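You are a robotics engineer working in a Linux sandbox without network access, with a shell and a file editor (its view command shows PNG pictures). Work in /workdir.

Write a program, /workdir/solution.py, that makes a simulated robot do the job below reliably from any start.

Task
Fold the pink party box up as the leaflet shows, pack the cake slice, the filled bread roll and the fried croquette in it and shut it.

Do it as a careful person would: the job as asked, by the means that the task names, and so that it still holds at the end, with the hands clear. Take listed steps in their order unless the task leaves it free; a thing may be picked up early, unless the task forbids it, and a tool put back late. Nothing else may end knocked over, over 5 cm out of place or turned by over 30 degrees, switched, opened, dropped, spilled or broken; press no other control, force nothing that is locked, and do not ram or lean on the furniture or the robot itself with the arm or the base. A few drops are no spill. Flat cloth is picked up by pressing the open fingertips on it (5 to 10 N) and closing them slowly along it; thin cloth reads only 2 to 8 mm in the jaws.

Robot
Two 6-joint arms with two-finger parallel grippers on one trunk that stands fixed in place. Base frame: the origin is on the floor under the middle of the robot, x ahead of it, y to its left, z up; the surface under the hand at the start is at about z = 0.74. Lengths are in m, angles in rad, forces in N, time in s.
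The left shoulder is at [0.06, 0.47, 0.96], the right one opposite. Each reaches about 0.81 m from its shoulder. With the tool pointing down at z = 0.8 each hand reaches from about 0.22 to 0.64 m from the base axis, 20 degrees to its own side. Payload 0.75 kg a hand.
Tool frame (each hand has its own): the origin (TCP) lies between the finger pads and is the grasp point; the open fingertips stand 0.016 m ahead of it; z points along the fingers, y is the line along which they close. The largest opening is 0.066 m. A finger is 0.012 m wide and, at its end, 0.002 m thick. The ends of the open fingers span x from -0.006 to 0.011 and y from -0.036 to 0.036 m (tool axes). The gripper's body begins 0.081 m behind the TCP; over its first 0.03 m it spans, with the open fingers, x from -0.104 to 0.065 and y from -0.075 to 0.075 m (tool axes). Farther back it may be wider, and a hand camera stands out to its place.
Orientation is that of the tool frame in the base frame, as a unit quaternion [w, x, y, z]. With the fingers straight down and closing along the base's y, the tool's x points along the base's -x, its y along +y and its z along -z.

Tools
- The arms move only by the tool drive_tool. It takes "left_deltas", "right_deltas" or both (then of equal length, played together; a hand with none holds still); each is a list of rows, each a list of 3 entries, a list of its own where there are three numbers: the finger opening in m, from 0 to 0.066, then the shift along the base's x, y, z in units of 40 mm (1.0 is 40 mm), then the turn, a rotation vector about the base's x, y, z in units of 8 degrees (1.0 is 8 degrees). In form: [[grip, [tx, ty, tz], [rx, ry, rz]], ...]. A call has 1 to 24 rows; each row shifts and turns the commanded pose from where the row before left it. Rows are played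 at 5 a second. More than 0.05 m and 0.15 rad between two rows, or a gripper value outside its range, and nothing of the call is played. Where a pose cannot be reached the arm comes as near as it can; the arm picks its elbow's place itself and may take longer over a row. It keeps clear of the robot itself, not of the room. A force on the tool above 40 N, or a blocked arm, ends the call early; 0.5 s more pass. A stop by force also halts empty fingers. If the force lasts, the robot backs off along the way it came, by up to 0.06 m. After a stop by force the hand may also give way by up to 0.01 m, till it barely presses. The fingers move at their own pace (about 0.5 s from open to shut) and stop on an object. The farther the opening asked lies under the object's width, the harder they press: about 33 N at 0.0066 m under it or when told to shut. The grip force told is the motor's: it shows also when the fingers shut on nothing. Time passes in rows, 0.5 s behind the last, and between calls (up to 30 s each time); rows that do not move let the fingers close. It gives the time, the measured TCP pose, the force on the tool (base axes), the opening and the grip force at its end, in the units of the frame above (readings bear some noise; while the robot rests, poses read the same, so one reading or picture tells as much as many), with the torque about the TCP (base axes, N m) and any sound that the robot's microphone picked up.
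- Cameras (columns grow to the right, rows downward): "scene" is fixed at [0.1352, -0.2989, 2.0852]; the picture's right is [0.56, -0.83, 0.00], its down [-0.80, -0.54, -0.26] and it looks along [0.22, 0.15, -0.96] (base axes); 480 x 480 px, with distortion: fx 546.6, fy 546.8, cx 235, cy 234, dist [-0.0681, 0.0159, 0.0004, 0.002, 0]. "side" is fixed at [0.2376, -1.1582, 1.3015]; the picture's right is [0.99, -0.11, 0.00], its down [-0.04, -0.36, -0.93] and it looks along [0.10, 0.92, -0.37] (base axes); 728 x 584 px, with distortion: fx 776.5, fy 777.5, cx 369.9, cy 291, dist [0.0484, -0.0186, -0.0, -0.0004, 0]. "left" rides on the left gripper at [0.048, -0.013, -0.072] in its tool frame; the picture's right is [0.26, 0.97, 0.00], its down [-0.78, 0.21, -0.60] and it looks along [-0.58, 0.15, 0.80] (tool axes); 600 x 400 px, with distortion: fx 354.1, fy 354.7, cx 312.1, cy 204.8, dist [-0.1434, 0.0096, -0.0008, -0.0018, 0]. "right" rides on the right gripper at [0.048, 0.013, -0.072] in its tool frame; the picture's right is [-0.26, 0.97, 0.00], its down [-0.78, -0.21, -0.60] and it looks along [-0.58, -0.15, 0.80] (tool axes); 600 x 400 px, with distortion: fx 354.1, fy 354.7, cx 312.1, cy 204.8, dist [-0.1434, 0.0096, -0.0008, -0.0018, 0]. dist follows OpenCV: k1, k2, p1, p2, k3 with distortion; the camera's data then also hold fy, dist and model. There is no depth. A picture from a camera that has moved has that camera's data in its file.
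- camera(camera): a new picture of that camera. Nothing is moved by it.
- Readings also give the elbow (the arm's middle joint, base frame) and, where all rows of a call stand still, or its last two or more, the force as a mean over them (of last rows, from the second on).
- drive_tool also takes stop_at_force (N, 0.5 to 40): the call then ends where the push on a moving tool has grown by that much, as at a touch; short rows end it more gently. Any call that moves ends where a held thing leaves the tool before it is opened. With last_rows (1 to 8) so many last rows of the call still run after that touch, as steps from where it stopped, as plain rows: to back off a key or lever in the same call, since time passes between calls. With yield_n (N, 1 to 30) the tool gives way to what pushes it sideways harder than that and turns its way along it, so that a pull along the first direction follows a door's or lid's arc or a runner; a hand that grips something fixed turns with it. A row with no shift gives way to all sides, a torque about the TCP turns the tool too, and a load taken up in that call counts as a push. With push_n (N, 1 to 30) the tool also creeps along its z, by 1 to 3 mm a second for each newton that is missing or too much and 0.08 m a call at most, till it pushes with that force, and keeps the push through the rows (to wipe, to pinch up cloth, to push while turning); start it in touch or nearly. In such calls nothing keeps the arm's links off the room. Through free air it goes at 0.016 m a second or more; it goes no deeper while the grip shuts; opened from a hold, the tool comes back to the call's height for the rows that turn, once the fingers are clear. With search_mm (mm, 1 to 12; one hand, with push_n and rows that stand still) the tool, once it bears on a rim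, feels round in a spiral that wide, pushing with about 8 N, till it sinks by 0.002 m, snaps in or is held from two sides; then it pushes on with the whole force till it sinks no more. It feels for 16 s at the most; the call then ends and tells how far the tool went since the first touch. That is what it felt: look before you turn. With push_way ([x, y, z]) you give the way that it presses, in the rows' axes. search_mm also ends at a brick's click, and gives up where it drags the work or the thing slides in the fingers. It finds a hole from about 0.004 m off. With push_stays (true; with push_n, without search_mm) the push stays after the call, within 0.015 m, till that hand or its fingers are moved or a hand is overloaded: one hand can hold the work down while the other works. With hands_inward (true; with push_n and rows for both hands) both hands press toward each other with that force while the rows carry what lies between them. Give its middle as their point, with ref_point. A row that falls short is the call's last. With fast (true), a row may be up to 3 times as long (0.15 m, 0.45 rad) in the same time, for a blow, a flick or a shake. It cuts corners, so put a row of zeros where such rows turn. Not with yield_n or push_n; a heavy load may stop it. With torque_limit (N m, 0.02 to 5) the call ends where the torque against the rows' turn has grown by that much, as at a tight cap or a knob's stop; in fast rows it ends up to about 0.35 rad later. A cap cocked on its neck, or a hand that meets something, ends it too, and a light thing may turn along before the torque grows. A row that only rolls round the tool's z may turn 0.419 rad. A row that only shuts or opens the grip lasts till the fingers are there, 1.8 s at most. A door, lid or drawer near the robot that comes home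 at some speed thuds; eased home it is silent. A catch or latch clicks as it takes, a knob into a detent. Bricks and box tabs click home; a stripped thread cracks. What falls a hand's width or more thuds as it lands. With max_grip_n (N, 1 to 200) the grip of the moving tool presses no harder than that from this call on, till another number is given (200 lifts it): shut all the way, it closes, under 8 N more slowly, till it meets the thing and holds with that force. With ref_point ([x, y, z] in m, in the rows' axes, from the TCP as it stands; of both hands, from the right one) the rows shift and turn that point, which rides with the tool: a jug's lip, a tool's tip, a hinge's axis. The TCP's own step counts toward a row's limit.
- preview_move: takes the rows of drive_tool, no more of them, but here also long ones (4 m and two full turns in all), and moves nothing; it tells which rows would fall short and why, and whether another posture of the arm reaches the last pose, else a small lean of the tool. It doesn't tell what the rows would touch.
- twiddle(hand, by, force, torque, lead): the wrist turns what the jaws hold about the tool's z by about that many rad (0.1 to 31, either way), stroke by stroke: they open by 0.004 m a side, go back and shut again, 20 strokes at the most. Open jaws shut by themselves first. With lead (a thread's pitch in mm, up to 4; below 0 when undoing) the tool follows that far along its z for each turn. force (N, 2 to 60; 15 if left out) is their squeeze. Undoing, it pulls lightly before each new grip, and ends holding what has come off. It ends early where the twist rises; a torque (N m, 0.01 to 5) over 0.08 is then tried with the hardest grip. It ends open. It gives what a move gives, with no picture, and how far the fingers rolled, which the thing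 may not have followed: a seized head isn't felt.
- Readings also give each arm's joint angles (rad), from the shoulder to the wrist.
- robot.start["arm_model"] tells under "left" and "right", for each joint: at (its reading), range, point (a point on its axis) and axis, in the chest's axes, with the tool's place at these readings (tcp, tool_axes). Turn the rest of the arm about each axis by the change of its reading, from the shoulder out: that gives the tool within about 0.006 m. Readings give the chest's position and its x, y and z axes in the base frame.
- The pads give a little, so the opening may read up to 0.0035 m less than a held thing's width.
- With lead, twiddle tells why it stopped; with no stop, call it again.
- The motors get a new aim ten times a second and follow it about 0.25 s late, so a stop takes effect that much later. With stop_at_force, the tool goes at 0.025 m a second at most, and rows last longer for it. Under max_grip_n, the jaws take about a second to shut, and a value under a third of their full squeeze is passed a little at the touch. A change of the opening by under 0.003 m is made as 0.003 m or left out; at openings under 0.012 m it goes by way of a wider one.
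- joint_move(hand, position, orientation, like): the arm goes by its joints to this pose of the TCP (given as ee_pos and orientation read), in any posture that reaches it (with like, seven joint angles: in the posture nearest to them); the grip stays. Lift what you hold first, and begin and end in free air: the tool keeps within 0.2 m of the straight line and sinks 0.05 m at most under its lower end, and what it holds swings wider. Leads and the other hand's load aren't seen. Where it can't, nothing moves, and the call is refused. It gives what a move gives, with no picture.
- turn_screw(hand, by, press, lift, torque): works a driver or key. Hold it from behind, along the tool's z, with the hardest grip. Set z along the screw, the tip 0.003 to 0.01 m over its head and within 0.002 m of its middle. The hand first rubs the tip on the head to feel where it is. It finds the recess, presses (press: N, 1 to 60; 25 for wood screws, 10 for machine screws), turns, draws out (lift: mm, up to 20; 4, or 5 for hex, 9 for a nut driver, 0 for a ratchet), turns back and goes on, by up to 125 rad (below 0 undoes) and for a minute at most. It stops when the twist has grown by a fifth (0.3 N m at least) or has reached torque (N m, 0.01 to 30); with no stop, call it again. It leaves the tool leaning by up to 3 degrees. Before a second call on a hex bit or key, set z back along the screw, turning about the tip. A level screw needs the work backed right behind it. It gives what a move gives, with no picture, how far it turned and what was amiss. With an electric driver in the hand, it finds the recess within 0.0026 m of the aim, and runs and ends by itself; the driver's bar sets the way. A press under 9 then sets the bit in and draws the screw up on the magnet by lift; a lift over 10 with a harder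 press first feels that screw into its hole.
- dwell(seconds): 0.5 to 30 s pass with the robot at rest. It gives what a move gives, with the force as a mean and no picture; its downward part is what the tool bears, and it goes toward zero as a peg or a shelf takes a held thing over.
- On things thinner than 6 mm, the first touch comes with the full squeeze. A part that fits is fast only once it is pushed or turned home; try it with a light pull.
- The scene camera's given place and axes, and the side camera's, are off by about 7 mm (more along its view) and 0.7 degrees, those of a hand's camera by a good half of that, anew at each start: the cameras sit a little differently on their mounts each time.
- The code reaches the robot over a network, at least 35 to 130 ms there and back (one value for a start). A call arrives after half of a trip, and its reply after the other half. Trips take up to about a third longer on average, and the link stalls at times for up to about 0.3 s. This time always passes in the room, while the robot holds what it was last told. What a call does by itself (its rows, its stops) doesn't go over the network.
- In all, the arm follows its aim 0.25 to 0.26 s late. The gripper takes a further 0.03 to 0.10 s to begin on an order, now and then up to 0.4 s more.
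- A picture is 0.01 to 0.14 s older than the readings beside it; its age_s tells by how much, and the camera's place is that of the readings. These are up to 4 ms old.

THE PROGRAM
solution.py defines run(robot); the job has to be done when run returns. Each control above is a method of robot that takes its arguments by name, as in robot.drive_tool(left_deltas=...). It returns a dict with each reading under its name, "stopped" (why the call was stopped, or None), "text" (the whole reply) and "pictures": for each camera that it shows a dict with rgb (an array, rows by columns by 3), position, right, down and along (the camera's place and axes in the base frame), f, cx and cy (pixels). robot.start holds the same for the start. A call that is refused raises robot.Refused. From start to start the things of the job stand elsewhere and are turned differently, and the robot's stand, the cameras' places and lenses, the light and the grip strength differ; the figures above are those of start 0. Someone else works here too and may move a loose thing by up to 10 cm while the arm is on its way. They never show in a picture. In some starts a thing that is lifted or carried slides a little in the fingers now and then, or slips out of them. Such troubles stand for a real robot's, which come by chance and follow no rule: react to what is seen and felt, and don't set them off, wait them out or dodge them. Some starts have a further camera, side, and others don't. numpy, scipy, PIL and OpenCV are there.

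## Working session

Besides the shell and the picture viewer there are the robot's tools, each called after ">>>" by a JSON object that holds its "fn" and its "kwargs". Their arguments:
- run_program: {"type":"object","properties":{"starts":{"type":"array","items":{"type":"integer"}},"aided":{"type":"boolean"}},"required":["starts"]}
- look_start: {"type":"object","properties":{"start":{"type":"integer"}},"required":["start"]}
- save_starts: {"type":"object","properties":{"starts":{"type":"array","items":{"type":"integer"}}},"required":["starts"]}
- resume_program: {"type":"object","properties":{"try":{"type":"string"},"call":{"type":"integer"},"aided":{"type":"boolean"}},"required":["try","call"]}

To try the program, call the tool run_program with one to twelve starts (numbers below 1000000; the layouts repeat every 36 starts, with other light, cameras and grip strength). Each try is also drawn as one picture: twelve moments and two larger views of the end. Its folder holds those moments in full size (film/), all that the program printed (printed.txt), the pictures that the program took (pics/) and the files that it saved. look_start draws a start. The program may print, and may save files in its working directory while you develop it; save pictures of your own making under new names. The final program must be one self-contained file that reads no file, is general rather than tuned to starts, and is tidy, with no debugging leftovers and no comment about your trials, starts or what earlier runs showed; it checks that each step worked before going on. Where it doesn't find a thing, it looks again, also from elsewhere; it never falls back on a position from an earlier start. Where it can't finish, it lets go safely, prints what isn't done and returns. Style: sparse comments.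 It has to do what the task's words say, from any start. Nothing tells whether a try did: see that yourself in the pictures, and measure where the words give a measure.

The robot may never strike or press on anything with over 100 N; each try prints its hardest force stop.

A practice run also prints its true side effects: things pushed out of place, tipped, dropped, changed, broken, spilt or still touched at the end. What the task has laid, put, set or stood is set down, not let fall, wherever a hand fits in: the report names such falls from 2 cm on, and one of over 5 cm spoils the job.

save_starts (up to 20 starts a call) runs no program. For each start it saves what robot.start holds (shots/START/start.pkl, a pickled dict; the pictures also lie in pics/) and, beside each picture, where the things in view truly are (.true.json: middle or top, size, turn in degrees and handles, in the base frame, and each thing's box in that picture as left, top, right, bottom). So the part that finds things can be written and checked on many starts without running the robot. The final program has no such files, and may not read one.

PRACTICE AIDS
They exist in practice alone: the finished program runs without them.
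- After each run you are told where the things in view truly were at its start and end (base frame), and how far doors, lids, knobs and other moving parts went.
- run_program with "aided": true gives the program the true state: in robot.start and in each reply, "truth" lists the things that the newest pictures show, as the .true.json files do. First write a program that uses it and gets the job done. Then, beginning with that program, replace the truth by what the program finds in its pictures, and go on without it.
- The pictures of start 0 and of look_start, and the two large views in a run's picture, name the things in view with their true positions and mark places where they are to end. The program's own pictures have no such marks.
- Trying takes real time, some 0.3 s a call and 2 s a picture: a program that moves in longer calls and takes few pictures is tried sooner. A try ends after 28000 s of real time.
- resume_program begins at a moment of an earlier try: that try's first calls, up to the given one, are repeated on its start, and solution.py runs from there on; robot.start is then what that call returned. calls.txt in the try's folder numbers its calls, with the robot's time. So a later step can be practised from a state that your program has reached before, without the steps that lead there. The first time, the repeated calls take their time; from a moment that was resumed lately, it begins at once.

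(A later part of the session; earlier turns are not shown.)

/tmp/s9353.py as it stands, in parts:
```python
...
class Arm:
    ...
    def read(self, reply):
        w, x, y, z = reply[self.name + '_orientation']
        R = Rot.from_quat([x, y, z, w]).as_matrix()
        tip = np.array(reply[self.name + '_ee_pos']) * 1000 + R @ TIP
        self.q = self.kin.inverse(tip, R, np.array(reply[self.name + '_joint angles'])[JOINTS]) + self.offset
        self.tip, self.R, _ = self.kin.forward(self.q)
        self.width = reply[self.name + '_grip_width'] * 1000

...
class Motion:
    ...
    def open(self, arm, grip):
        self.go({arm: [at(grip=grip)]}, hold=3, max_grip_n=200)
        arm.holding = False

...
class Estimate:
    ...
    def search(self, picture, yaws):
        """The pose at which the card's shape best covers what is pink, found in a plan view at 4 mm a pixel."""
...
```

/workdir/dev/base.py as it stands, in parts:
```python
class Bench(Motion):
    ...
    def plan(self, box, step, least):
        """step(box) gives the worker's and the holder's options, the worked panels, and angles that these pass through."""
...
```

```bash
cd /workdir && grep -E "^(===|goal|plan|drag|table|trying|cal|carried|grasp)" runs/072_start34/log.txt | cut -c1-210 | head -30; echo; cat runs/072_start29/log.txt | cut -c1-200 | head -20; echo; sed -n '/=== step 1 /,/=== step 3/p' runs/072_start3/log.txt | grep -vE "confirm|approach" | cut -c1-170 | head -100
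```

```text
=== step 0 find the things from call 0 cpu 0
cal left mount [-2.3  3.8  2.4]+-[0.9 1.  1. ] dq [-0.1 -0.2  0.5 -0.6  1.5 -2.2] right mount [-0.5  0.1 -2.9]+-[1.1 1.1 1.8] dq [ 0.3 -0.   0.1  0.5  0.6  3.7]
table 182.0 -600.0 foods cake [ 319. -169.] err [-7.1  3.9] -1 t0 croq [ 283. -300.] err [-7.7  4.2] 0 t0 brea [ 430. -110.] err [-7.9  3.5] 35 t0
=== step 1 clear the table from call 47 cpu 4
grasp cake [ 321. -171.] err [-4.6  2.4] -1 t0
carried cake [ 380. -279.] err [-3.9  3. ] 1 t0 in box axes [ 146.7 -383.1]
grasp brea [ 433. -110.] err [-5.3  4.2] 35 t0
carried brea [ 484. -277.] err [-4.3  4.8] 41 t0 in box axes [ 248.7 -364.9]
=== step 2 fold up a side from call 70 cpu 9
goal [320. 135.  12.] m=12
drag [320. 135.  12.] m=12 l:16(j7) c=1 z=[ 0.1 -0.1] b=[ 0.6 -0.8] [ 0 90  3] r:12(platform) c=6 z=[0.1 0.1] b=[ 1.  -0.3] [   0 -100    3]
drag [320. 135.  12.] m=19 l:33(j7) c=3 z=[ 0.1 -0.1] b=[ 0.7 -0.7] [105   0   3] r:34(j7) c=4 z=[0.1 0.1] b=[0.6 0.8] [   0 -165    3]
plan [320. 140.   9.] m=8 l:17(things) c=2 z=[-0.1 -0.4] b=[-0.4  0.8] 0 r:11(platform) c=7 z=[-0.1  0.6] b=[-0.3  0.8] 0
=== step 3 fold up a side from call 117 cpu 23
goal None m=-7
trying again: no place is found for the next step
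table 182.0 -600.0 foods cake [ 376. -277.] err [-7.5  4.8] 0 t0 croq [ 284. -299.] err [-7.1  4.6] -0 t0 brea [ 481. -278.] err [-7.2  3.9] 41 t0
goal None m=-7
trying again: no place is found for the next step
table 182.0 -600.0 foods cake [ 378. -277.] err [-6.4  4.9] 0 t0 croq [ 284. -299.] err [-6.9  5. ] 0 t0 brea [ 481. -278.] err [-7.   3.9] 41 t0
goal [378. 100.  -8.] m=-5
drag [378. 100.  -8.] m=22 l:22(things) c=0 z=[0. 0.] b=[ 0.2 -1. ] 0
plan [379.  97.  -6.] m=-4 l:-4(platform) c=5 z=[-0.1 -0.5] b=[0.5 0.7] 0 r:6(things) c=7 z=[0.  0.6] b=[-1.  -0.1] 0
goal None m=-7
trying again: no place is found for the next step
table 182.0 -600.0 foods cake [ 377. -277.] err [-7.2  5.2] 1 t0 croq [ 285. -299.] err [-6.  5.] 1 t0 brea [ 482. -278.] err [-6.2  4.1] 41 t0
goal None m=-7
trying again: no place is found for the next step
table 182.0 -600.0 foods cake [ 377. -277.] err [-6.9  5.1] 2 t0 croq [ 285. -299.] err [-5.9  5. ] 1 t0 brea [ 482. -278.] err [-6.1  4.5] 41 t0
goal [378. 100.  -8.] m=-5

=== step 0 find the things from call 0 cpu 0
#6 inspect 508/0 at 490,315,176 err [ 5.5 -1.2  0.3] | box=484,316,176
#9 calibrate 114/4 at 489,316,176 err [ 4.8 -0.4  0.3] |
#13 calibrate 84/1 at 487,317,176 err [2.6 1.4 0.2] |
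#16 calibrate 112/1 at 483,319,176 err [-1.   3.5  0.2] |
#19 calibrate 86/2 at 483,320,176 err [-1.4  3.8  0.2] |
#23 calibrate 36/0 at 483,320,176 err [-1.5  3.9  0.2] |
Traceback (most recent call last):
  File "solution.py", line 1671, in run
    if not job.see_through(*steps[i][1:]): print('NOT DONE',steps[i][0]); break
           ~~~~~~~~~~~~~~~^^^^^^^^^^^^^^^
  File "solution.py", line 1561, in see_through
    action()
    ~~~~~~^^
  File "solution.py", line 953, in survey
    self.calibrate()
    ~~~~~~~~~~~~~~^^
  File "solution.py", line 1647, in calibrate
    super().calibrate(); E=s.estimate
    ~~~~~~~~~~~~~~~~~^^

=== step 1 clear the table from call 51 cpu 4
grasp brea [ 353. -235.] err [-0.   1.8] 61 t0
carry [ 360. -280.] m=26 r:26(j7) c=0 z=[0. 0.] b=[ 1. -0.] 0
  #54 carry r:e=[2 1 0] F=[-4 -2  2] g=66 |
  #55 carry r:e=[1 0 1] F=[0 1 3] g=66 |
  #56 shut r:e=[ 0 -1  0] F=[-2 -2  3] g=44 |
  #57 carry r:e=[-1  0 -1] F=[ 4  4 -4] g=44 |
  #58 carry r:e=[-1 -1  0] F=[0 1 2] g=44 |
  #59 carry r:e=[2 0 0] F=[-1 -1  2] g=44 |
  #60 open r:e=[2 0 0] F=[-2 -2  2] g=58 |
  #61 carry r:e=[1 3 1] F=[ 4  4 -2] g=66 |
carried brea [ 363. -277.] err [-0.   1.1] 61 t0 in box axes [-176.1  458.9]
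grasp croq [ 440. -207.] err [-0.1 -0.2] -1 t0
carry [ 460. -280.] m=29 r:29(j5) c=0 z=[0. 0.] b=[-0.9  0.3] 0
  #66 carry r:e=[2 0 1] F=[1 1 2] g=44 |
  #67 carry r:e=[0 2 1] F=[0 0 3] g=44 |
  #68 shut r:e=[-3  1 -1] F=[-3 -3  2] g=0 |
trying again: the croquette is not held well
  #69 open r:e=[-2  2 -1] F=[ 0 -1  2] g=22 |
  #70 let_go r:e=[0 3 2] F=[ 0  1 -4] g=22 |
  #71 let_go r:e=[1 2 2] F=[ 1 -1 -4] g=22 |
#76 inspect 416/0 at 361,215,159 err [ 1.4  0.6 -0.8] |
table 186.0 -504.0 foods cake [ 308. -132.] err [-0.6  3.2] -0 t0 brea [ 360. -276.] err [-2.8  1.8] 61 t0 croq [ 450. -124.] err [-1.4  1.7] 0 t0
grasp cake [ 308. -133.] err [-0.7  2.3] -1 t0
carry [ 260. -280.] m=18 r:18(platform) c=2 z=[-0.2 -0.1] b=[0.7 0.7] 0
  #83 carry r:e=[ 3 -2  2] F=[-1  0  2] g=62 |
  #84 carry r:e=[1 2 0] F=[1 0 2] g=62 |
  #85 shut r:e=[-2  0 -3] F=[-1 -4  3] g=34 |
  #86 carry r:e=[ 1  2 -3] F=[ 2  3 -4] g=34 |
  #87 carry r:e=[ 1  1 -1] F=[1 2 2] g=34 |
  #88 carry r:e=[0 0 0] F=[1 0 2] g=34 |
  #89 open r:e=[ 0  0 -1] F=[0 0 2] g=49 |
  #90 carry r:e=[ 0 -1  0] F=[ 5  3 -2] g=66 |
carried cake [ 260. -280.] err [-2.   2.8] -0 t0 in box axes [-80.7 498.7]
grasp croq [ 451. -125.] err [0.2 1.3] 0 t0
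carry [ 460. -280.] m=29 r:29(j5) c=0 z=[0. 0.] b=[-0.9  0.4] 0
  #95 carry r:e=[2 2 5] F=[1 1 2] g=44 |
  #96 carry r:e=[ 1  1 -1] F=[0 0 2] g=44 |
  #97 shut r:e=[ 0  1 -2] F=[-4 -3  4] g=23 |
  #98 carry r:e=[-1 -1 -1] F=[ 6  3 -4] g=23 |
  #99 carry r:e=[-2 -1 -4] F=[-4 -2  2] g=23 |
  #100 carry r:e=[4 1 2] F=[-3 -2  2] g=23 |
  #101 open r:e=[5 2 2] F=[-2 -1  2] g=31 |
  #102 carry r:e=[3 1 3] F=[-6 -2  1] g=66 |
carried croq [ 463. -278.] err [-1. -0.] -1 t0 in box axes [-269.7  424.6]
=== step 2 fold up a side from call 103 cpu 16
goal [360. 135.  12.] m=17
drag [368. 201. 137.] m=14 l:19(j7) c=3 z=[ 0.1 -0. ] b=[ 1.  -0.3] [   0 -100    3] r:14(platform) c=6 z=[0.1 0.5] b=[1.  0.1] [ 0 90  3]
  #109 press l:e=[0 1 3] F=[-3  2 16] g=0 r:e=[-1  1  2] F=[-2 -5 12] g=0 |
  #110 press l:e=[0 0 0] F=[-1 -2  7] g=0 r:e=[0 0 0] F=[-1 -5 14] g=0 |
  #111 slide l:e=[4 0 0] F=[ 1  0 -4] g=0 r:e=[-2  0  0] F=[ 2  9 -4] g=0 | box=361,208,149
  #112 let_go l:e=[ 1  2 -1] F=[-1  0 -4] g=0 r:e=[-1 -2 -3] F=[ 4  8 -3] g=0 |
#117 inspect 402/0 at 363,209,148 err [ 1.5  0.8 -0.6] |
drag [348. 166. 148.] m=8 l:21(j7) c=3 z=[ 0.1 -0.1] b=[ 0.9 -0.5] [   0 -100    3] r:8(j7) c=3 z=[0.1 0.3] b=[0.4 0.9] [ 0 90  3]
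  #122 press l:e=[1 0 3] F=[-2  0 11] g=0 r:e=[ 1 -1  3] F=[ 2  2 13] g=0 |
  #123 press l:e=[0 0 0] F=[-1 -1 12] g=0 r:e=[0 0 0] F=[ 2  7 11] g=0 |
  #124 slide l:e=[ 4  3 -1] F=[-1 -1 -4] g=0 r:e=[ 1 -1  1] F=[ 3  6 -4] g=0 | box=350,173,149
  #125 let_go l:e=[2 1 0] F=[ 0  0 -3] g=0 r:e=[ 2 -4  0] F=[ 3  9 -3] g=0 |
#129 inspect 384/1 at 352,174,148 err [ 1.5  0.9 -1.1] |
drag [373. 132. 103.] m=1 l:23(j7) c=3 z=[ 0.1 -0. ] b=[ 1.  -0.2] [   0 -100    3] r:1(j7) c=8 z=[0.1 0.5] b=[-0.9  0.5] [-105    0    3]
  #135 press l:e=[1 0 3] F=[-1  2 15] g=0 r:e=[ 0  3 10] F=[ -8 -12   2] g=0 |
trying again: something is in the way of the fingers
  #136 let_go l:e=[1 0 1] F=[ 0  0 -3] g=0 r:e=[1 1 0] F=[ 6 10 -3] g=0 |
  #137 let_go l:e=[0 1 2] F=[-1  0 -4] g=0 r:e=[-1  0 -1] F=[ 7  8 -2] g=0 |
#142 inspect 386/0 at 352,174,148 err [ 1.9  0.9 -1.2] |
table 186.0 -504.0 foods cake [ 259. -279.] err [-3.3  4. ] 0 t0 brea [ 360. -277.] err [-3.2  1.2] 61 t0 croq [ 461. -277.] err [-2.6  1. ] -1 t0
goal [360. 135.  12.] m=18
drag [373. 132. 103.] m=1 l:23(j7) c=3 z=[ 0.1 -0. ] b=[ 1.  -0.2] [   0 -100    3] r:1(j7) c=8 z=[0.1 0.5] b=[-0.9  0.5] [-105    0    3]
  #151 press l:e=[ 1 -1  4] F=[-3  3 14] g=0 r:e=[ 3  4 11] F=[ -7 -11   4] g=0 |
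trying again: something is in the way of the fingers
  #152 let_go l:e=[ 1 -1  0] F=[ 0  0 -3] g=0 r:e=[3 2 2] F=[ 8 11 -2] g=0 |
  #153 let_go l:e=[ 1 -1  1] F=[ 0 -1 -4] g=0 r:e=[3 2 2] F=[ 7  9 -2] g=0 |
#158 inspect 382/1 at 352,174,148 err [ 2.1  0.7 -1.2] |
table 186.0 -504.0 foods cake [ 259. -279.] err [-3.3  4. ] 0 t0 brea [ 360. -277.] err [-3.2  1.2] 61 t0 croq [ 461. -277.] err [-3.   1.3] -2 t0
goal [360. 135.  12.] m=11
drag [373. 132. 103.] m=1 l:23(j7) c=3 z=[ 0.1 -0. ] b=[ 1.  -0.2] [   0 -100    3] r:1(j7) c=8 z=[0.1 0.5] b=[-0.9  0.5] [-105    0    3]
  #167 press l:e=[0 3 3] F=[-7  6 20] g=0 r:e=[ 2  4 12] F=[-7 -9  2] g=0 |
trying again: something is in the way of the fingers
  #168 let_go l:e=[ 2 -3 -2] F=[ 0  1 -4] g=0 r:e=[ 0 -1  0] F=[ 8 10 -3] g=0 |
  #169 let_go l:e=[ 1 -2 -1] F=[ 0  1 -5] g=0 r:e=[ 2 -1  0] F=[ 7 10 -3] g=0 |
#174 inspect 382/1 at 352,174,148 err [ 2.2  1.  -1.2] |
table 186.0 -504.0 foods cake [ 258. -279.] err [-3.7  4.1] 1 t0 brea [ 360. -277.] err [-3.2  1.5] 61 t0 croq [ 461. -277.] err [-3.   1.3] -2 t0
goal [360. 135.  12.] m=17
drag [373. 132. 103.] m=1 l:23(j7) c=3 z=[ 0.1 -0. ] b=[ 1.  -0.2] [   0 -100    3] r:1(j7) c=8 z=[0.1 0.5] b=[-0.9  0.5] [-105    0    3]
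  #183 press l:e=[0 0 3] F=[-5  4 18] g=0 r:e=[3 2 9] F=[ -9 -12   3] g=0 |
trying again: something is in the way of the fingers
  #184 let_go l:e=[0 0 1] F=[-1  0 -4] g=0 r:e=[3 2 1] F=[ 9  9 -3] g=0 |
  #185 let_go l:e=[ 0  0 -1] F=[ 0  0 -3] g=0 r:e=[4 3 1] F=[ 7 10 -2] g=0 |
#190 inspect 377/1 at 352,174,148 err [ 2.2  1.  -1.2] |
table 186.0 -504.0 foods cake [ 258. -279.] err [-3.7  4.1] 1 t0 brea [ 360. -277.] err [-3.3  1.2] 61 t0 croq [ 461. -277.] err [-2.7  1. ] -1 t0
goal [360. 135.  12.] m=18
drag [373. 132. 103.] m=1 l:23(j7) c=3 z=[ 0.1 -0. ] b=[ 1.  -0.2] [   0 -100    3] r:1(j7) c=8 z=[0.1 0.5] b=[-0.9  0.5] [-105    0    3]
  #199 press l:e=[0 2 3] F=[-6  5 19] g=0 r:e=[2 3 7] F=[ -7 -10   3] g=0 | box=351,172,149
  #200 press l:e=[0 0 0] F=[ 2 -3  6] g=0 r:e=[ 0  0 -5] F=[4 4 9] g=0 |
  #201 slide l:e=[1 0 3] F=[ 1 -1 -4] g=0 r:e=[ 7 -3 -3] F=[ 4  6 -4] g=0 | box=365,127,124
  #202 let_go l:e=[ 1 -1  2] F=[ 0  0 -4] g=0 r:e=[ 1  2 -3] F=[ 3  6 -4] g=0 |
#206 inspect 399/0 at 367,128,123 err [ 2.1  1.1 -1.5] |
drag [356. 189. 123.] m=9 l:27(j7) c=3 z=[ 0.1 -0.1] b=[ 0.8 -0.6] [   0 -100    3] r:9(j7) c=5 z=[0.3 0.5] b=[0.5 0.7] [-105    0    3]
  #211 press l:e=[0 0 4] F=[-3  5 15] g=0 r:e=[3 0 3] F=[-6 -8 12] g=0 |
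  #212 press l:e=[0 0 0] F=[-4  4 14] g=0 r:e=[1 1 0] F=[ -8 -10  13] g=0 |
```

```bash
cd /workdir && sed -n '/=== step 3/,$p' runs/072_start34/log.txt | cut -c1-190 | sed -n '8,50p'; echo; sed -n '/=== step 14/,/=== step 17/p' runs/072_start7/log.txt | cut -c1-170 | grep -v confirm | head -60
```

```text
#129 inspect 467/1 at 324,144,9 err [-6.8  3.6  0.8] |
table 182.0 -600.0 foods cake [ 378. -277.] err [-6.4  4.9] 0 t0 croq [ 284. -299.] err [-6.9  5. ] 0 t0 brea [ 481. -278.] err [-7.   3.9] 41 t0
goal [378. 100.  -8.] m=-5
drag [378. 100.  -8.] m=22 l:22(things) c=0 z=[0. 0.] b=[ 0.2 -1. ] 0
#135 confirm 0/21 at 324,144,9 err [-6.8  3.6  0.8] |
#136 confirm 125/0 at 324,144,9 err [-7.   3.7  0.7] |
  #137 approach l:e=[ 2 -1  2] F=[1 0 3] g=48 |
  #138 pinch l:e=[ 2 -1  0] F=[ 1 -1  2] g=48 |
  #139 shut l:e=[ 0 -1 -2] F=[1 0 3] g=2 | rs=91 box=331,139,9
  #140 pull l:e=[ 2 -1  1] F=[-9 10  2] g=2 | box=385,93,-7
  #141 open l:e=[ 3 -3  1] F=[-1  0  0] g=24 |
  #142 let_go l:e=[ 2 -1  1] F=[ 1  1 -3] g=24 |
#146 inspect 569/12 at 379,97,-6 err [-6.2  3.9  0.6] |
plan [379.  97.  -6.] m=-4 l:-4(platform) c=5 z=[-0.1 -0.5] b=[0.5 0.7] 0 r:6(things) c=7 z=[0.  0.6] b=[-1.  -0.1] 0
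#150 confirm 85/0 at 379,96,-6 err [-5.8  3.4  0.7] |
  #151 approach l:e=[ 1 -1  2] F=[0 1 2] g=66 r:e=[ 2 -2  1] F=[-7 -9  4] g=0 |
  #152 press r:e=[0 2 2] F=[-6 -8  6] g=0 | box=386,93,-7
  #153 press r:e=[ 0  1 -1] F=[-2 -2 22] g=0 | box=386,94,-7
#154 confirm 17/0 at 380,96,-6 err [-6.4  2.4  0.7] |
#155 confirm 184/0 at 380,98,-6 err [-6.3  3.7  0.8] |
  #156 lift_edge l:e=[ 0 -3  3] F=[-10   5   3] g=66 | box=387,93,-6
  #157 lift_edge l:e=[15  0  4] F=[-1  1 -4] g=66 |
  #158 lift_edge l:e=[ 1 -3  1] F=[ 2 -2  2] g=66 |
  #161 fold_over l:e=[  0   3 -10] F=[-4  1  2] g=16 | box=387,94,-6
  #162 fold_over l:e=[ 2 -3  1] F=[ 4 -3 -4] g=66 |
  #163 let_go r:e=[1 2 1] F=[ 6  9 -3] g=0 |
#168 inspect 506/222 513/206 520/128 585/13 586/13 at 380,98,-6 err [-6.5  4.1 -0. ] |
  leaves ls=78(0)?0.43/0.36 lfe=2(0)?0.34/0.25 lbe=-2(0)?0.4/0.27
goal None m=-7
trying again: no place is found for the next step
#172 inspect 583/14 at 380,98,-6 err [-6.5  4.3 -0. ] |
table 182.0 -600.0 foods cake [ 377. -277.] err [-7.2  5.2] 1 t0 croq [ 285. -299.] err [-6.  5.] 1 t0 brea [ 482. -278.] err [-6.2  4.1] 41 t0
goal None m=-7
trying again: no place is found for the next step
#178 inspect 585/12 at 381,98,-6 err [-6.5  4.2 -0. ] |
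table 182.0 -600.0 foods cake [ 377. -277.] err [-6.9  5.1] 2 t0 croq [ 285. -299.] err [-5.9  5. ] 1 t0 brea [ 482. -278.] err [-6.1  4.5] 41 t0
goal [378. 100.  -8.] m=-5
plan [381.  98.  -6.] m=-2 l:-2(platform) c=5 z=[-0.1 -0.5] b=[0.5 0.7] 0 r:6(things) c=7 z=[0.  0.6] b=[-1.  -0.1] 0
#184 confirm 96/1 at 381,98,-6 err [-6.4  3.9 -0.1] |
  #185 approach l:e=[ 4 -3  3] F=[2 0 3] g=66 r:e=[ 2 -1  2] F=[-7 -8  3] g=0 |
  #186 press r:e=[-1  2  2] F=[-5 -7  7] g=0 |
  #187 press r:e=[0 0 0] F=[-4 -6 26] g=0 |
#188 confirm 13/0 at 381,98,-6 err [-6.   3.9 -0. ] |

=== step 14 pack the croquette from call 418 cpu 154
plan [384.  11.  -1.] m=23 l:23(j7) c=0 z=[-0.  -0.6] b=[ 1. -0.] 0 r:26(j7) c=0 z=[0.  0.8] b=[ 1. -0.] 0
grasp croq [ 499. -277.] err [4.7 4.9] 0 t0
carry [388.  52.] m=7 r:7(things) c=4 z=[0. 0.] b=[-1. -0.] 0
  #422 carry r:e=[-3  4  1] F=[1 0 2] g=44 |
  #423 carry r:e=[-2 -2 -3] F=[-5 -1  3] g=44 |
  #424 shut r:e=[-1 -2 -4] F=[-4 -1  1] g=0 |
trying again: the croquette is not held well
  #425 open r:e=[-1 -2 -4] F=[-4  0  1] g=22 |
  #426 let_go r:e=[ 2  0 -1] F=[ 0  0 -3] g=22 |
  #427 let_go r:e=[1 0 0] F=[ 0  1 -3] g=22 |
#432 inspect 793/5 at 384,10,-1 err [0.9 3.3 0.1] |
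table 238.0 -500.0 foods cake [ 499. -355.] err [3.2 5. ] 1 t0 brea [ 377. -279.] err [2.9 3.4] 25 t0 croq [ 593. -257.] err [2.7 6.3] 2 t0
plan [384.  10.  -1.] m=23 l:23(j7) c=0 z=[-0.  -0.6] b=[ 1. -0.] 0 r:26(j7) c=0 z=[0.  0.8] b=[ 1. -0.] 0
grasp croq [ 596. -257.] err [6.1 5.9] 1 t0
carry [388.  51.] m=7 r:7(things) c=4 z=[0. 0.] b=[-1.  -0.1] 0
  #438 carry r:e=[0 2 3] F=[7 2 0] g=44 |
  #439 carry r:e=[1 2 1] F=[1 0 3] g=44 |
  #440 shut r:e=[-2  1 -3] F=[-2  0  2] g=22 |
  #442 carry r:e=[-3 -3 -3] F=[-5 -7  1] g=22 |
  #444 carry r:e=[2 1 2] F=[-5 -7  1] g=22 |
  #445 carry r:e=[1 2 0] F=[-5 -8  2] g=22 |
  #446 open r:e=[3 3 1] F=[-1 -3  1] g=31 |
  #447 carry r:e=[ 2 -1  0] F=[-6 -7  1] g=66 |
carried croq [387.  51.] err [-0.   4.8] 0 t0 in box axes [ 2.6 40.3]
=== step 15 pack the bread roll from call 448 cpu 158
plan [384.  11.  -1.] m=23 l:23(j7) c=0 z=[-0.  -0.6] b=[ 1. -0.] 0 r:26(j7) c=0 z=[0.  0.8] b=[ 1. -0.] 0
grasp brea [ 379. -277.] err [4.7 4.8] 25 t0
carry [345.   9.] m=8 r:8(given) c=0 z=[0. 0.] b=[ 1. -0.] 0
  #452 carry r:e=[0 1 0] F=[-5 -2  3] g=66 |
  #453 carry r:e=[0 0 0] F=[0 1 3] g=66 |
  #454 shut r:e=[-1 -1 -1] F=[0 1 2] g=43 |
  #455 carry r:e=[ 1 -1  4] F=[ -6 -10   0] g=43 |
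  #457 carry r:e=[ 1 -1  0] F=[-1 -2  0] g=43 |
  #458 carry r:e=[0 2 0] F=[1 1 2] g=43 |
  #459 open r:e=[ 0  1 -2] F=[2 2 1] g=58 |
  #460 carry r:e=[-2  1  1] F=[ 6 12 -1] g=66 |
carried brea [345.  12.] err [3.5 4. ] 19 t0 in box axes [-39.1   0.5]
=== step 16 pack the cake slice from call 461 cpu 167
plan [384.  11.  -1.] m=23 l:23(j7) c=0 z=[-0.  -0.6] b=[ 1. -0.] 0 r:26(j7) c=0 z=[0.  0.8] b=[ 1. -0.] 0
grasp cake [ 501. -357.] err [5.1 3.4] 1 t0
carry [409.   1.] m=6 r:6(things) c=4 z=[0. 0.] b=[-1. -0.] 0
  #465 carry r:e=[0 2 0] F=[1 1 2] g=63 |
  #466 carry r:e=[-1 -1 -1] F=[-1  2  2] g=63 |
  #467 shut r:e=[-1 -1 -2] F=[-1  0  2] g=36 |
  #469 carry r:e=[0 1 0] F=[ -9 -11  -2] g=36 |
  #471 carry r:e=[1 1 1] F=[2 2 2] g=36 |
  #472 carry r:e=[-1 -1  0] F=[-2 -4  1] g=36 |
  #473 open r:e=[-1  0 -2] F=[3 5 1] g=49 |
  #474 carry r:e=[5 0 0] F=[-2 -1  0] g=66 |
carried cake [406.   0.] err [0.4 4.1] 1 t0 in box axes [ 23.1 -10.5]
=== step 17 shut the lid from call 475 cpu 169
```

```bash
cd /workdir && cat > le.py <<'EOF'
import sys,glob,re
for r in sorted(sum((glob.glob(f'runs/{a}*/log.txt') for a in sys.argv[1:]),[])):
    L=open(r).read().split('\n'); step=plan=''
    for i,l in enumerate(L):
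        if l.startswith('==='): step=l.split()[2]
        if l.startswith('plan'): plan=l
        if 'lift_edge' in l and 'lift_edge' not in L[i-1] and i+2<len(L):
            m=re.search(r'c=(\d+) z=(\[.*?\]) b=(\[.*?\])',plan)
            g=lambda s:' '.join(re.findall(r'e=\[(.*?)\]',s)[:1]).split()
            res=re.findall(r'(?:[lr]s|fw|wt|iw|[lr]lw|lf)=-?\d+',L[i+1].split('|')[-1])
            print(r[5:-8],step,plan.split(']')[0][5:].replace('.','')+']',m.group(1),m.group(2),m.group(3),g(l),g(L[i+1]),*res)
EOF
python3 le.py 071 072 | tr -d "'," | awk '{$1=$1};1' | sort -k2,2n -s | cut -c1-120
```

```text
071_start0 2 [371 129 10] 1 [-0.2 -0.3] [-0.5 0.9] [6 5 2] [-22 -18 -7] rs=6
071_start13 2 [344 91 7] 2 [-0.1 -0.4] [-0.4 0.8] [8 6 1] [-22 -15 -5] rs=8
071_start20 2 [366 155 1] 2 [-0.2 -0.4] [-0.3 0.9] [6 4 1] [-19 -13 -7] rs=9
071_start3 2 [344 110 25] 1 [-0.1 -0.3] [ 0.8 -0.6] [1 0 2] [-18 -17 -2] rs=4
071_start3 2 [346 112 25] 1 [-0.1 -0.3] [-0.7 0.7] [3 2 1] [-6 -5 0] rs=51
071_start34 2 [343 141 -1] 5 [-0.1 -0.5] [-0.2 0.8] [6 1 0] [1 1 0] rs=41
071_start7 2 [378 130 -3] 4 [-0.1 -0.4] [-0.3 0.9] [8 6 2] [0 2 -1] rs=16
072_start13 2 [361 119 8] 2 [-0.1 -0.4] [-0.4 0.8] [6 2 1] [-23 -17 -6] rs=9
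072_start3 2 [357 108 24] 2 [-0. -0.4] [-0.6 0.8] [1 -1 2] [-30 -26 -4] rs=9
072_start34 2 [320 140 9] 2 [-0.1 -0.4] [-0.4 0.8] [3 1 0] [-22 -12 -5] rs=10
072_start5 2 [335 172 7] 3 [-0. -0.6] [-0.4 0.8] [3 2 0] [-15 -8 -3] rs=14
072_start7 2 [373 129 -4] 4 [-0.1 -0.4] [-0.3 0.9] [3 0 2] [-14 -10 -3] rs=12
071_start0 3 [420 65 1] 2 [0.2 0.4] [ 0.3 -0.9] [4 -2 1] [45 -19 5] ls=10
071_start13 3 [421 62 2] 2 [0.1 0.4] [ 0.4 -0.9] [4 -3 -1] [43 -19 5] ls=9
071_start20 3 [416 62 1] 3 [0.1 0.6] [ 0.3 -0.8] [6 -3 0] [40 -16 7] ls=4
071_start20 3 [428 64 2] 2 [0.2 0.4] [ 0.2 -0.9] [14 -7 0] [32 -13 6] ls=61
071_start3 3 [420 64 2] 2 [0.1 0.4] [ 0.4 -0.9] [4 -1 0] [41 -15 7] ls=6
071_start34 3 [401 103 3] 5 [ 0.1 -0.5] [0.3 0.8] [3 -3 2] [5 -1 2] ls=43
071_start7 3 [419 63 2] 2 [0.1 0.4] [ 0.4 -0.9] [7 -2 1] [46 -18 8] ls=9
072_start13 3 [420 61 2] 2 [0.1 0.4] [ 0.4 -0.9] [4 -2 -1] [41 -16 6] ls=10
072_start3 3 [420 63 4] 2 [0.1 0.4] [ 0.4 -0.9] [0 0 0] [38 -13 7] ls=9
072_start34 3 [379 97 -6] 5 [-0.1 -0.5] [0.5 0.7] [0 -3 3] [15 0 4]
072_start34 3 [381 98 -6] 5 [-0.1 -0.5] [0.5 0.7] [0 -3 3] [15 1 5]
072_start5 3 [396 58 12] 3 [-0. 0.6] [ 0.5 -0.7] [1 -1 -1] [34 -10 8] ls=14
072_start7 3 [419 58 3] 2 [0.1 0.4] [ 0.4 -0.9] [1 0 0] [38 -15 4] ls=6
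071_start0 8 [419 19 2] 1 [0.2 0.2] [-0.9 0.3] [-1 1 3] [-16 22 6]
071_start0 8 [427 19 2] 1 [0.2 0.3] [-1. 0.2] [0 3 3] [-20 28 6]
071_start0 8 [437 22 3] 2 [0.4 0.1] [-0.9 0.4] [-1 1 2] [4 -1 4] fw=10 wt=19 iw=15
071_start13 8 [418 21 3] 1 [0.2 0.2] [-0.9 0.3] [3 0 2] [-1 12 9] wt=9 iw=3
071_start20 8 [421 20 1] 1 [0.3 0.2] [-0.9 0.3] [0 2 0] [2 4 6] fw=8 wt=27 iw=16
071_start3 8 [421 24 3] 1 [0.2 0.2] [-0.9 0.3] [4 1 3] [-15 25 7]
071_start3 8 [423 25 4] 1 [0.2 0.3] [-1. 0.1] [2 1 2] [-20 31 11] wt=7 iw=3
071_start34 8 [381 23 3] 1 [0.2 0.2] [-0.9 0.3] [1 0 1] [-4 12 9] wt=10 iw=4
071_start7 8 [424 24 2] 1 [0.2 0.2] [-0.9 0.3] [-1 -1 0] [0 8 10] wt=11
072_start13 8 [418 19 3] 1 [0.2 0.2] [-0.9 0.3] [2 0 1] [0 9 8] wt=14 iw=4
072_start3 8 [421 24 3] 1 [0.2 0.2] [-0.9 0.3] [4 1 2] [-12 24 5]
072_start3 8 [426 26 4] 1 [0.2 0.3] [-1. 0.1] [5 3 3] [-5 15 8] fw=21 wt=20 iw=15
072_start5 8 [421 22 12] 1 [0.2 0.3] [-1. 0.1] [2 1 3] [2 8 9] fw=4 wt=34 iw=20
072_start7 8 [418 22 2] 1 [0.2 0.2] [-0.9 0.3] [2 1 1] [-1 11 10] wt=8 ls=91
071_start0 10 [ 413 -127 1] 5 [-0. -0.5] [-0.3 0.8] [5 1 1] [-24 -21 -6] rlw=9
071_start13 10 [ 416 -122 2] 5 [-0. -0.5] [-0.3 0.8] [10 6 0] [1 -2 -2] rlw=40
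071_start20 10 [ 414 -122 1] 5 [-0. -0.5] [-0.3 0.8] [2 0 1] [-19 -14 -2] rlw=14
071_start3 10 [ 407 -122 2] 5 [-0. -0.5] [ 0.3 -0.8] [5 5 0] [-21 -15 -5] rlw=3
071_start3 10 [ 407 -120 2] 5 [-0.1 -0.5] [-0.2 0.8] [3 4 0] [-6 -2 -1] rlw=51
071_start34 10 [ 388 -122 12] 3 [ 0. -0.6] [ 0.5 -0.7] [4 -1 -1] [-22 -17 -2] rlw=14
071_start7 10 [ 414 -125 1] 5 [-0. -0.5] [-0.3 0.8] [3 2 1] [-4 -2 1] rlw=16
072_start13 10 [ 408 -120 3] 3 [-0.1 -0.6] [-0.3 0.8] [1 0 0] [-10 -7 -2] rlw=14
072_start3 10 [ 410 -120 2] 5 [-0. -0.5] [ 0.3 -0.8] [1 -1 0] [-25 -19 -5] rlw=12
072_start7 10 [ 407 -123 2] 3 [-0.1 -0.6] [-0.3 0.8] [3 0 1] [-7 -6 0] rlw=15
071_start0 11 [ 414 -126 1] 2 [0.2 0.4] [-0.3 0.9] [4 -2 1] [48 -21 6] llw=8
071_start13 11 [ 416 -122 1] 2 [0.2 0.4] [ 0.3 -0.9] [3 -1 -1] [50 -20 6] llw=12
071_start20 11 [ 415 -120 1] 2 [0.2 0.4] [ 0.3 -0.9] [1 1 0] [48 -19 7] llw=12
071_start3 11 [ 409 -118 1] 5 [0. 0.5] [-0.3 0.8] [-1 3 3] [29 -9 8] llw=18
071_start34 11 [ 384 -124 -8] 2 [0.2 0.4] [ 0.2 -0.9] [3 0 1] [41 -17 4] llw=12
071_start7 11 [ 415 -124 1] 2 [0.2 0.4] [-0.3 0.9] [1 0 3] [47 -19 7] llw=12
072_start13 11 [ 408 -120 3] 5 [0. 0.5] [-0.3 0.8] [0 0 -1] [18 -4 6] llw=20
072_start3 11 [ 410 -118 2] 5 [0. 0.5] [-0.3 0.8] [0 0 2] [18 -6 7] llw=17
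072_start7 11 [ 408 -122 2] 5 [0. 0.5] [-0.3 0.8] [1 1 2] [14 -2 6] llw=16
071_start0 12 [ 425 -126 1] 1 [ 0.3 -0.2] [0.9 0.4] [3 1 2] [-11 -24 7] lf=5
071_start13 12 [ 423 -122 1] 1 [-0.3 -0.2] [ 0.9 -0.3] [2 0 0] [1 -3 3] lf=46
071_start20 12 [ 419 -121 1] 1 [-0.3 -0.2] [ 0.9 -0.3] [2 1 1] [2 -6 7] lf=51
071_start3 12 [ 410 -119 1] 1 [-0.3 -0.2] [ 0.9 -0.3] [-1 0 1] [0 -3 4] lf=48
071_start34 12 [ 391 -127 -8] 2 [ 0.2 -0.3] [1. 0.2] [1 1 0] [-14 -21 3] lf=8
071_start7 12 [ 417 -125 1] 1 [-0.3 -0.2] [ 0.9 -0.3] [1 1 1] [1 -1 3] lf=45
072_start13 12 [ 413 -121 3] 1 [-0.2 -0.2] [ 0.9 -0.3] [2 -1 0] [1 -4 3] lf=47
072_start3 12 [ 416 -120 2] 1 [-0.2 -0.2] [ 0.9 -0.3] [0 1 1] [-13 -19 5] lf=7
072_start7 12 [ 409 -122 2] 1 [-0.2 -0.2] [ 0.9 -0.3] [1 0 2] [2 -3 4] lf=46
```

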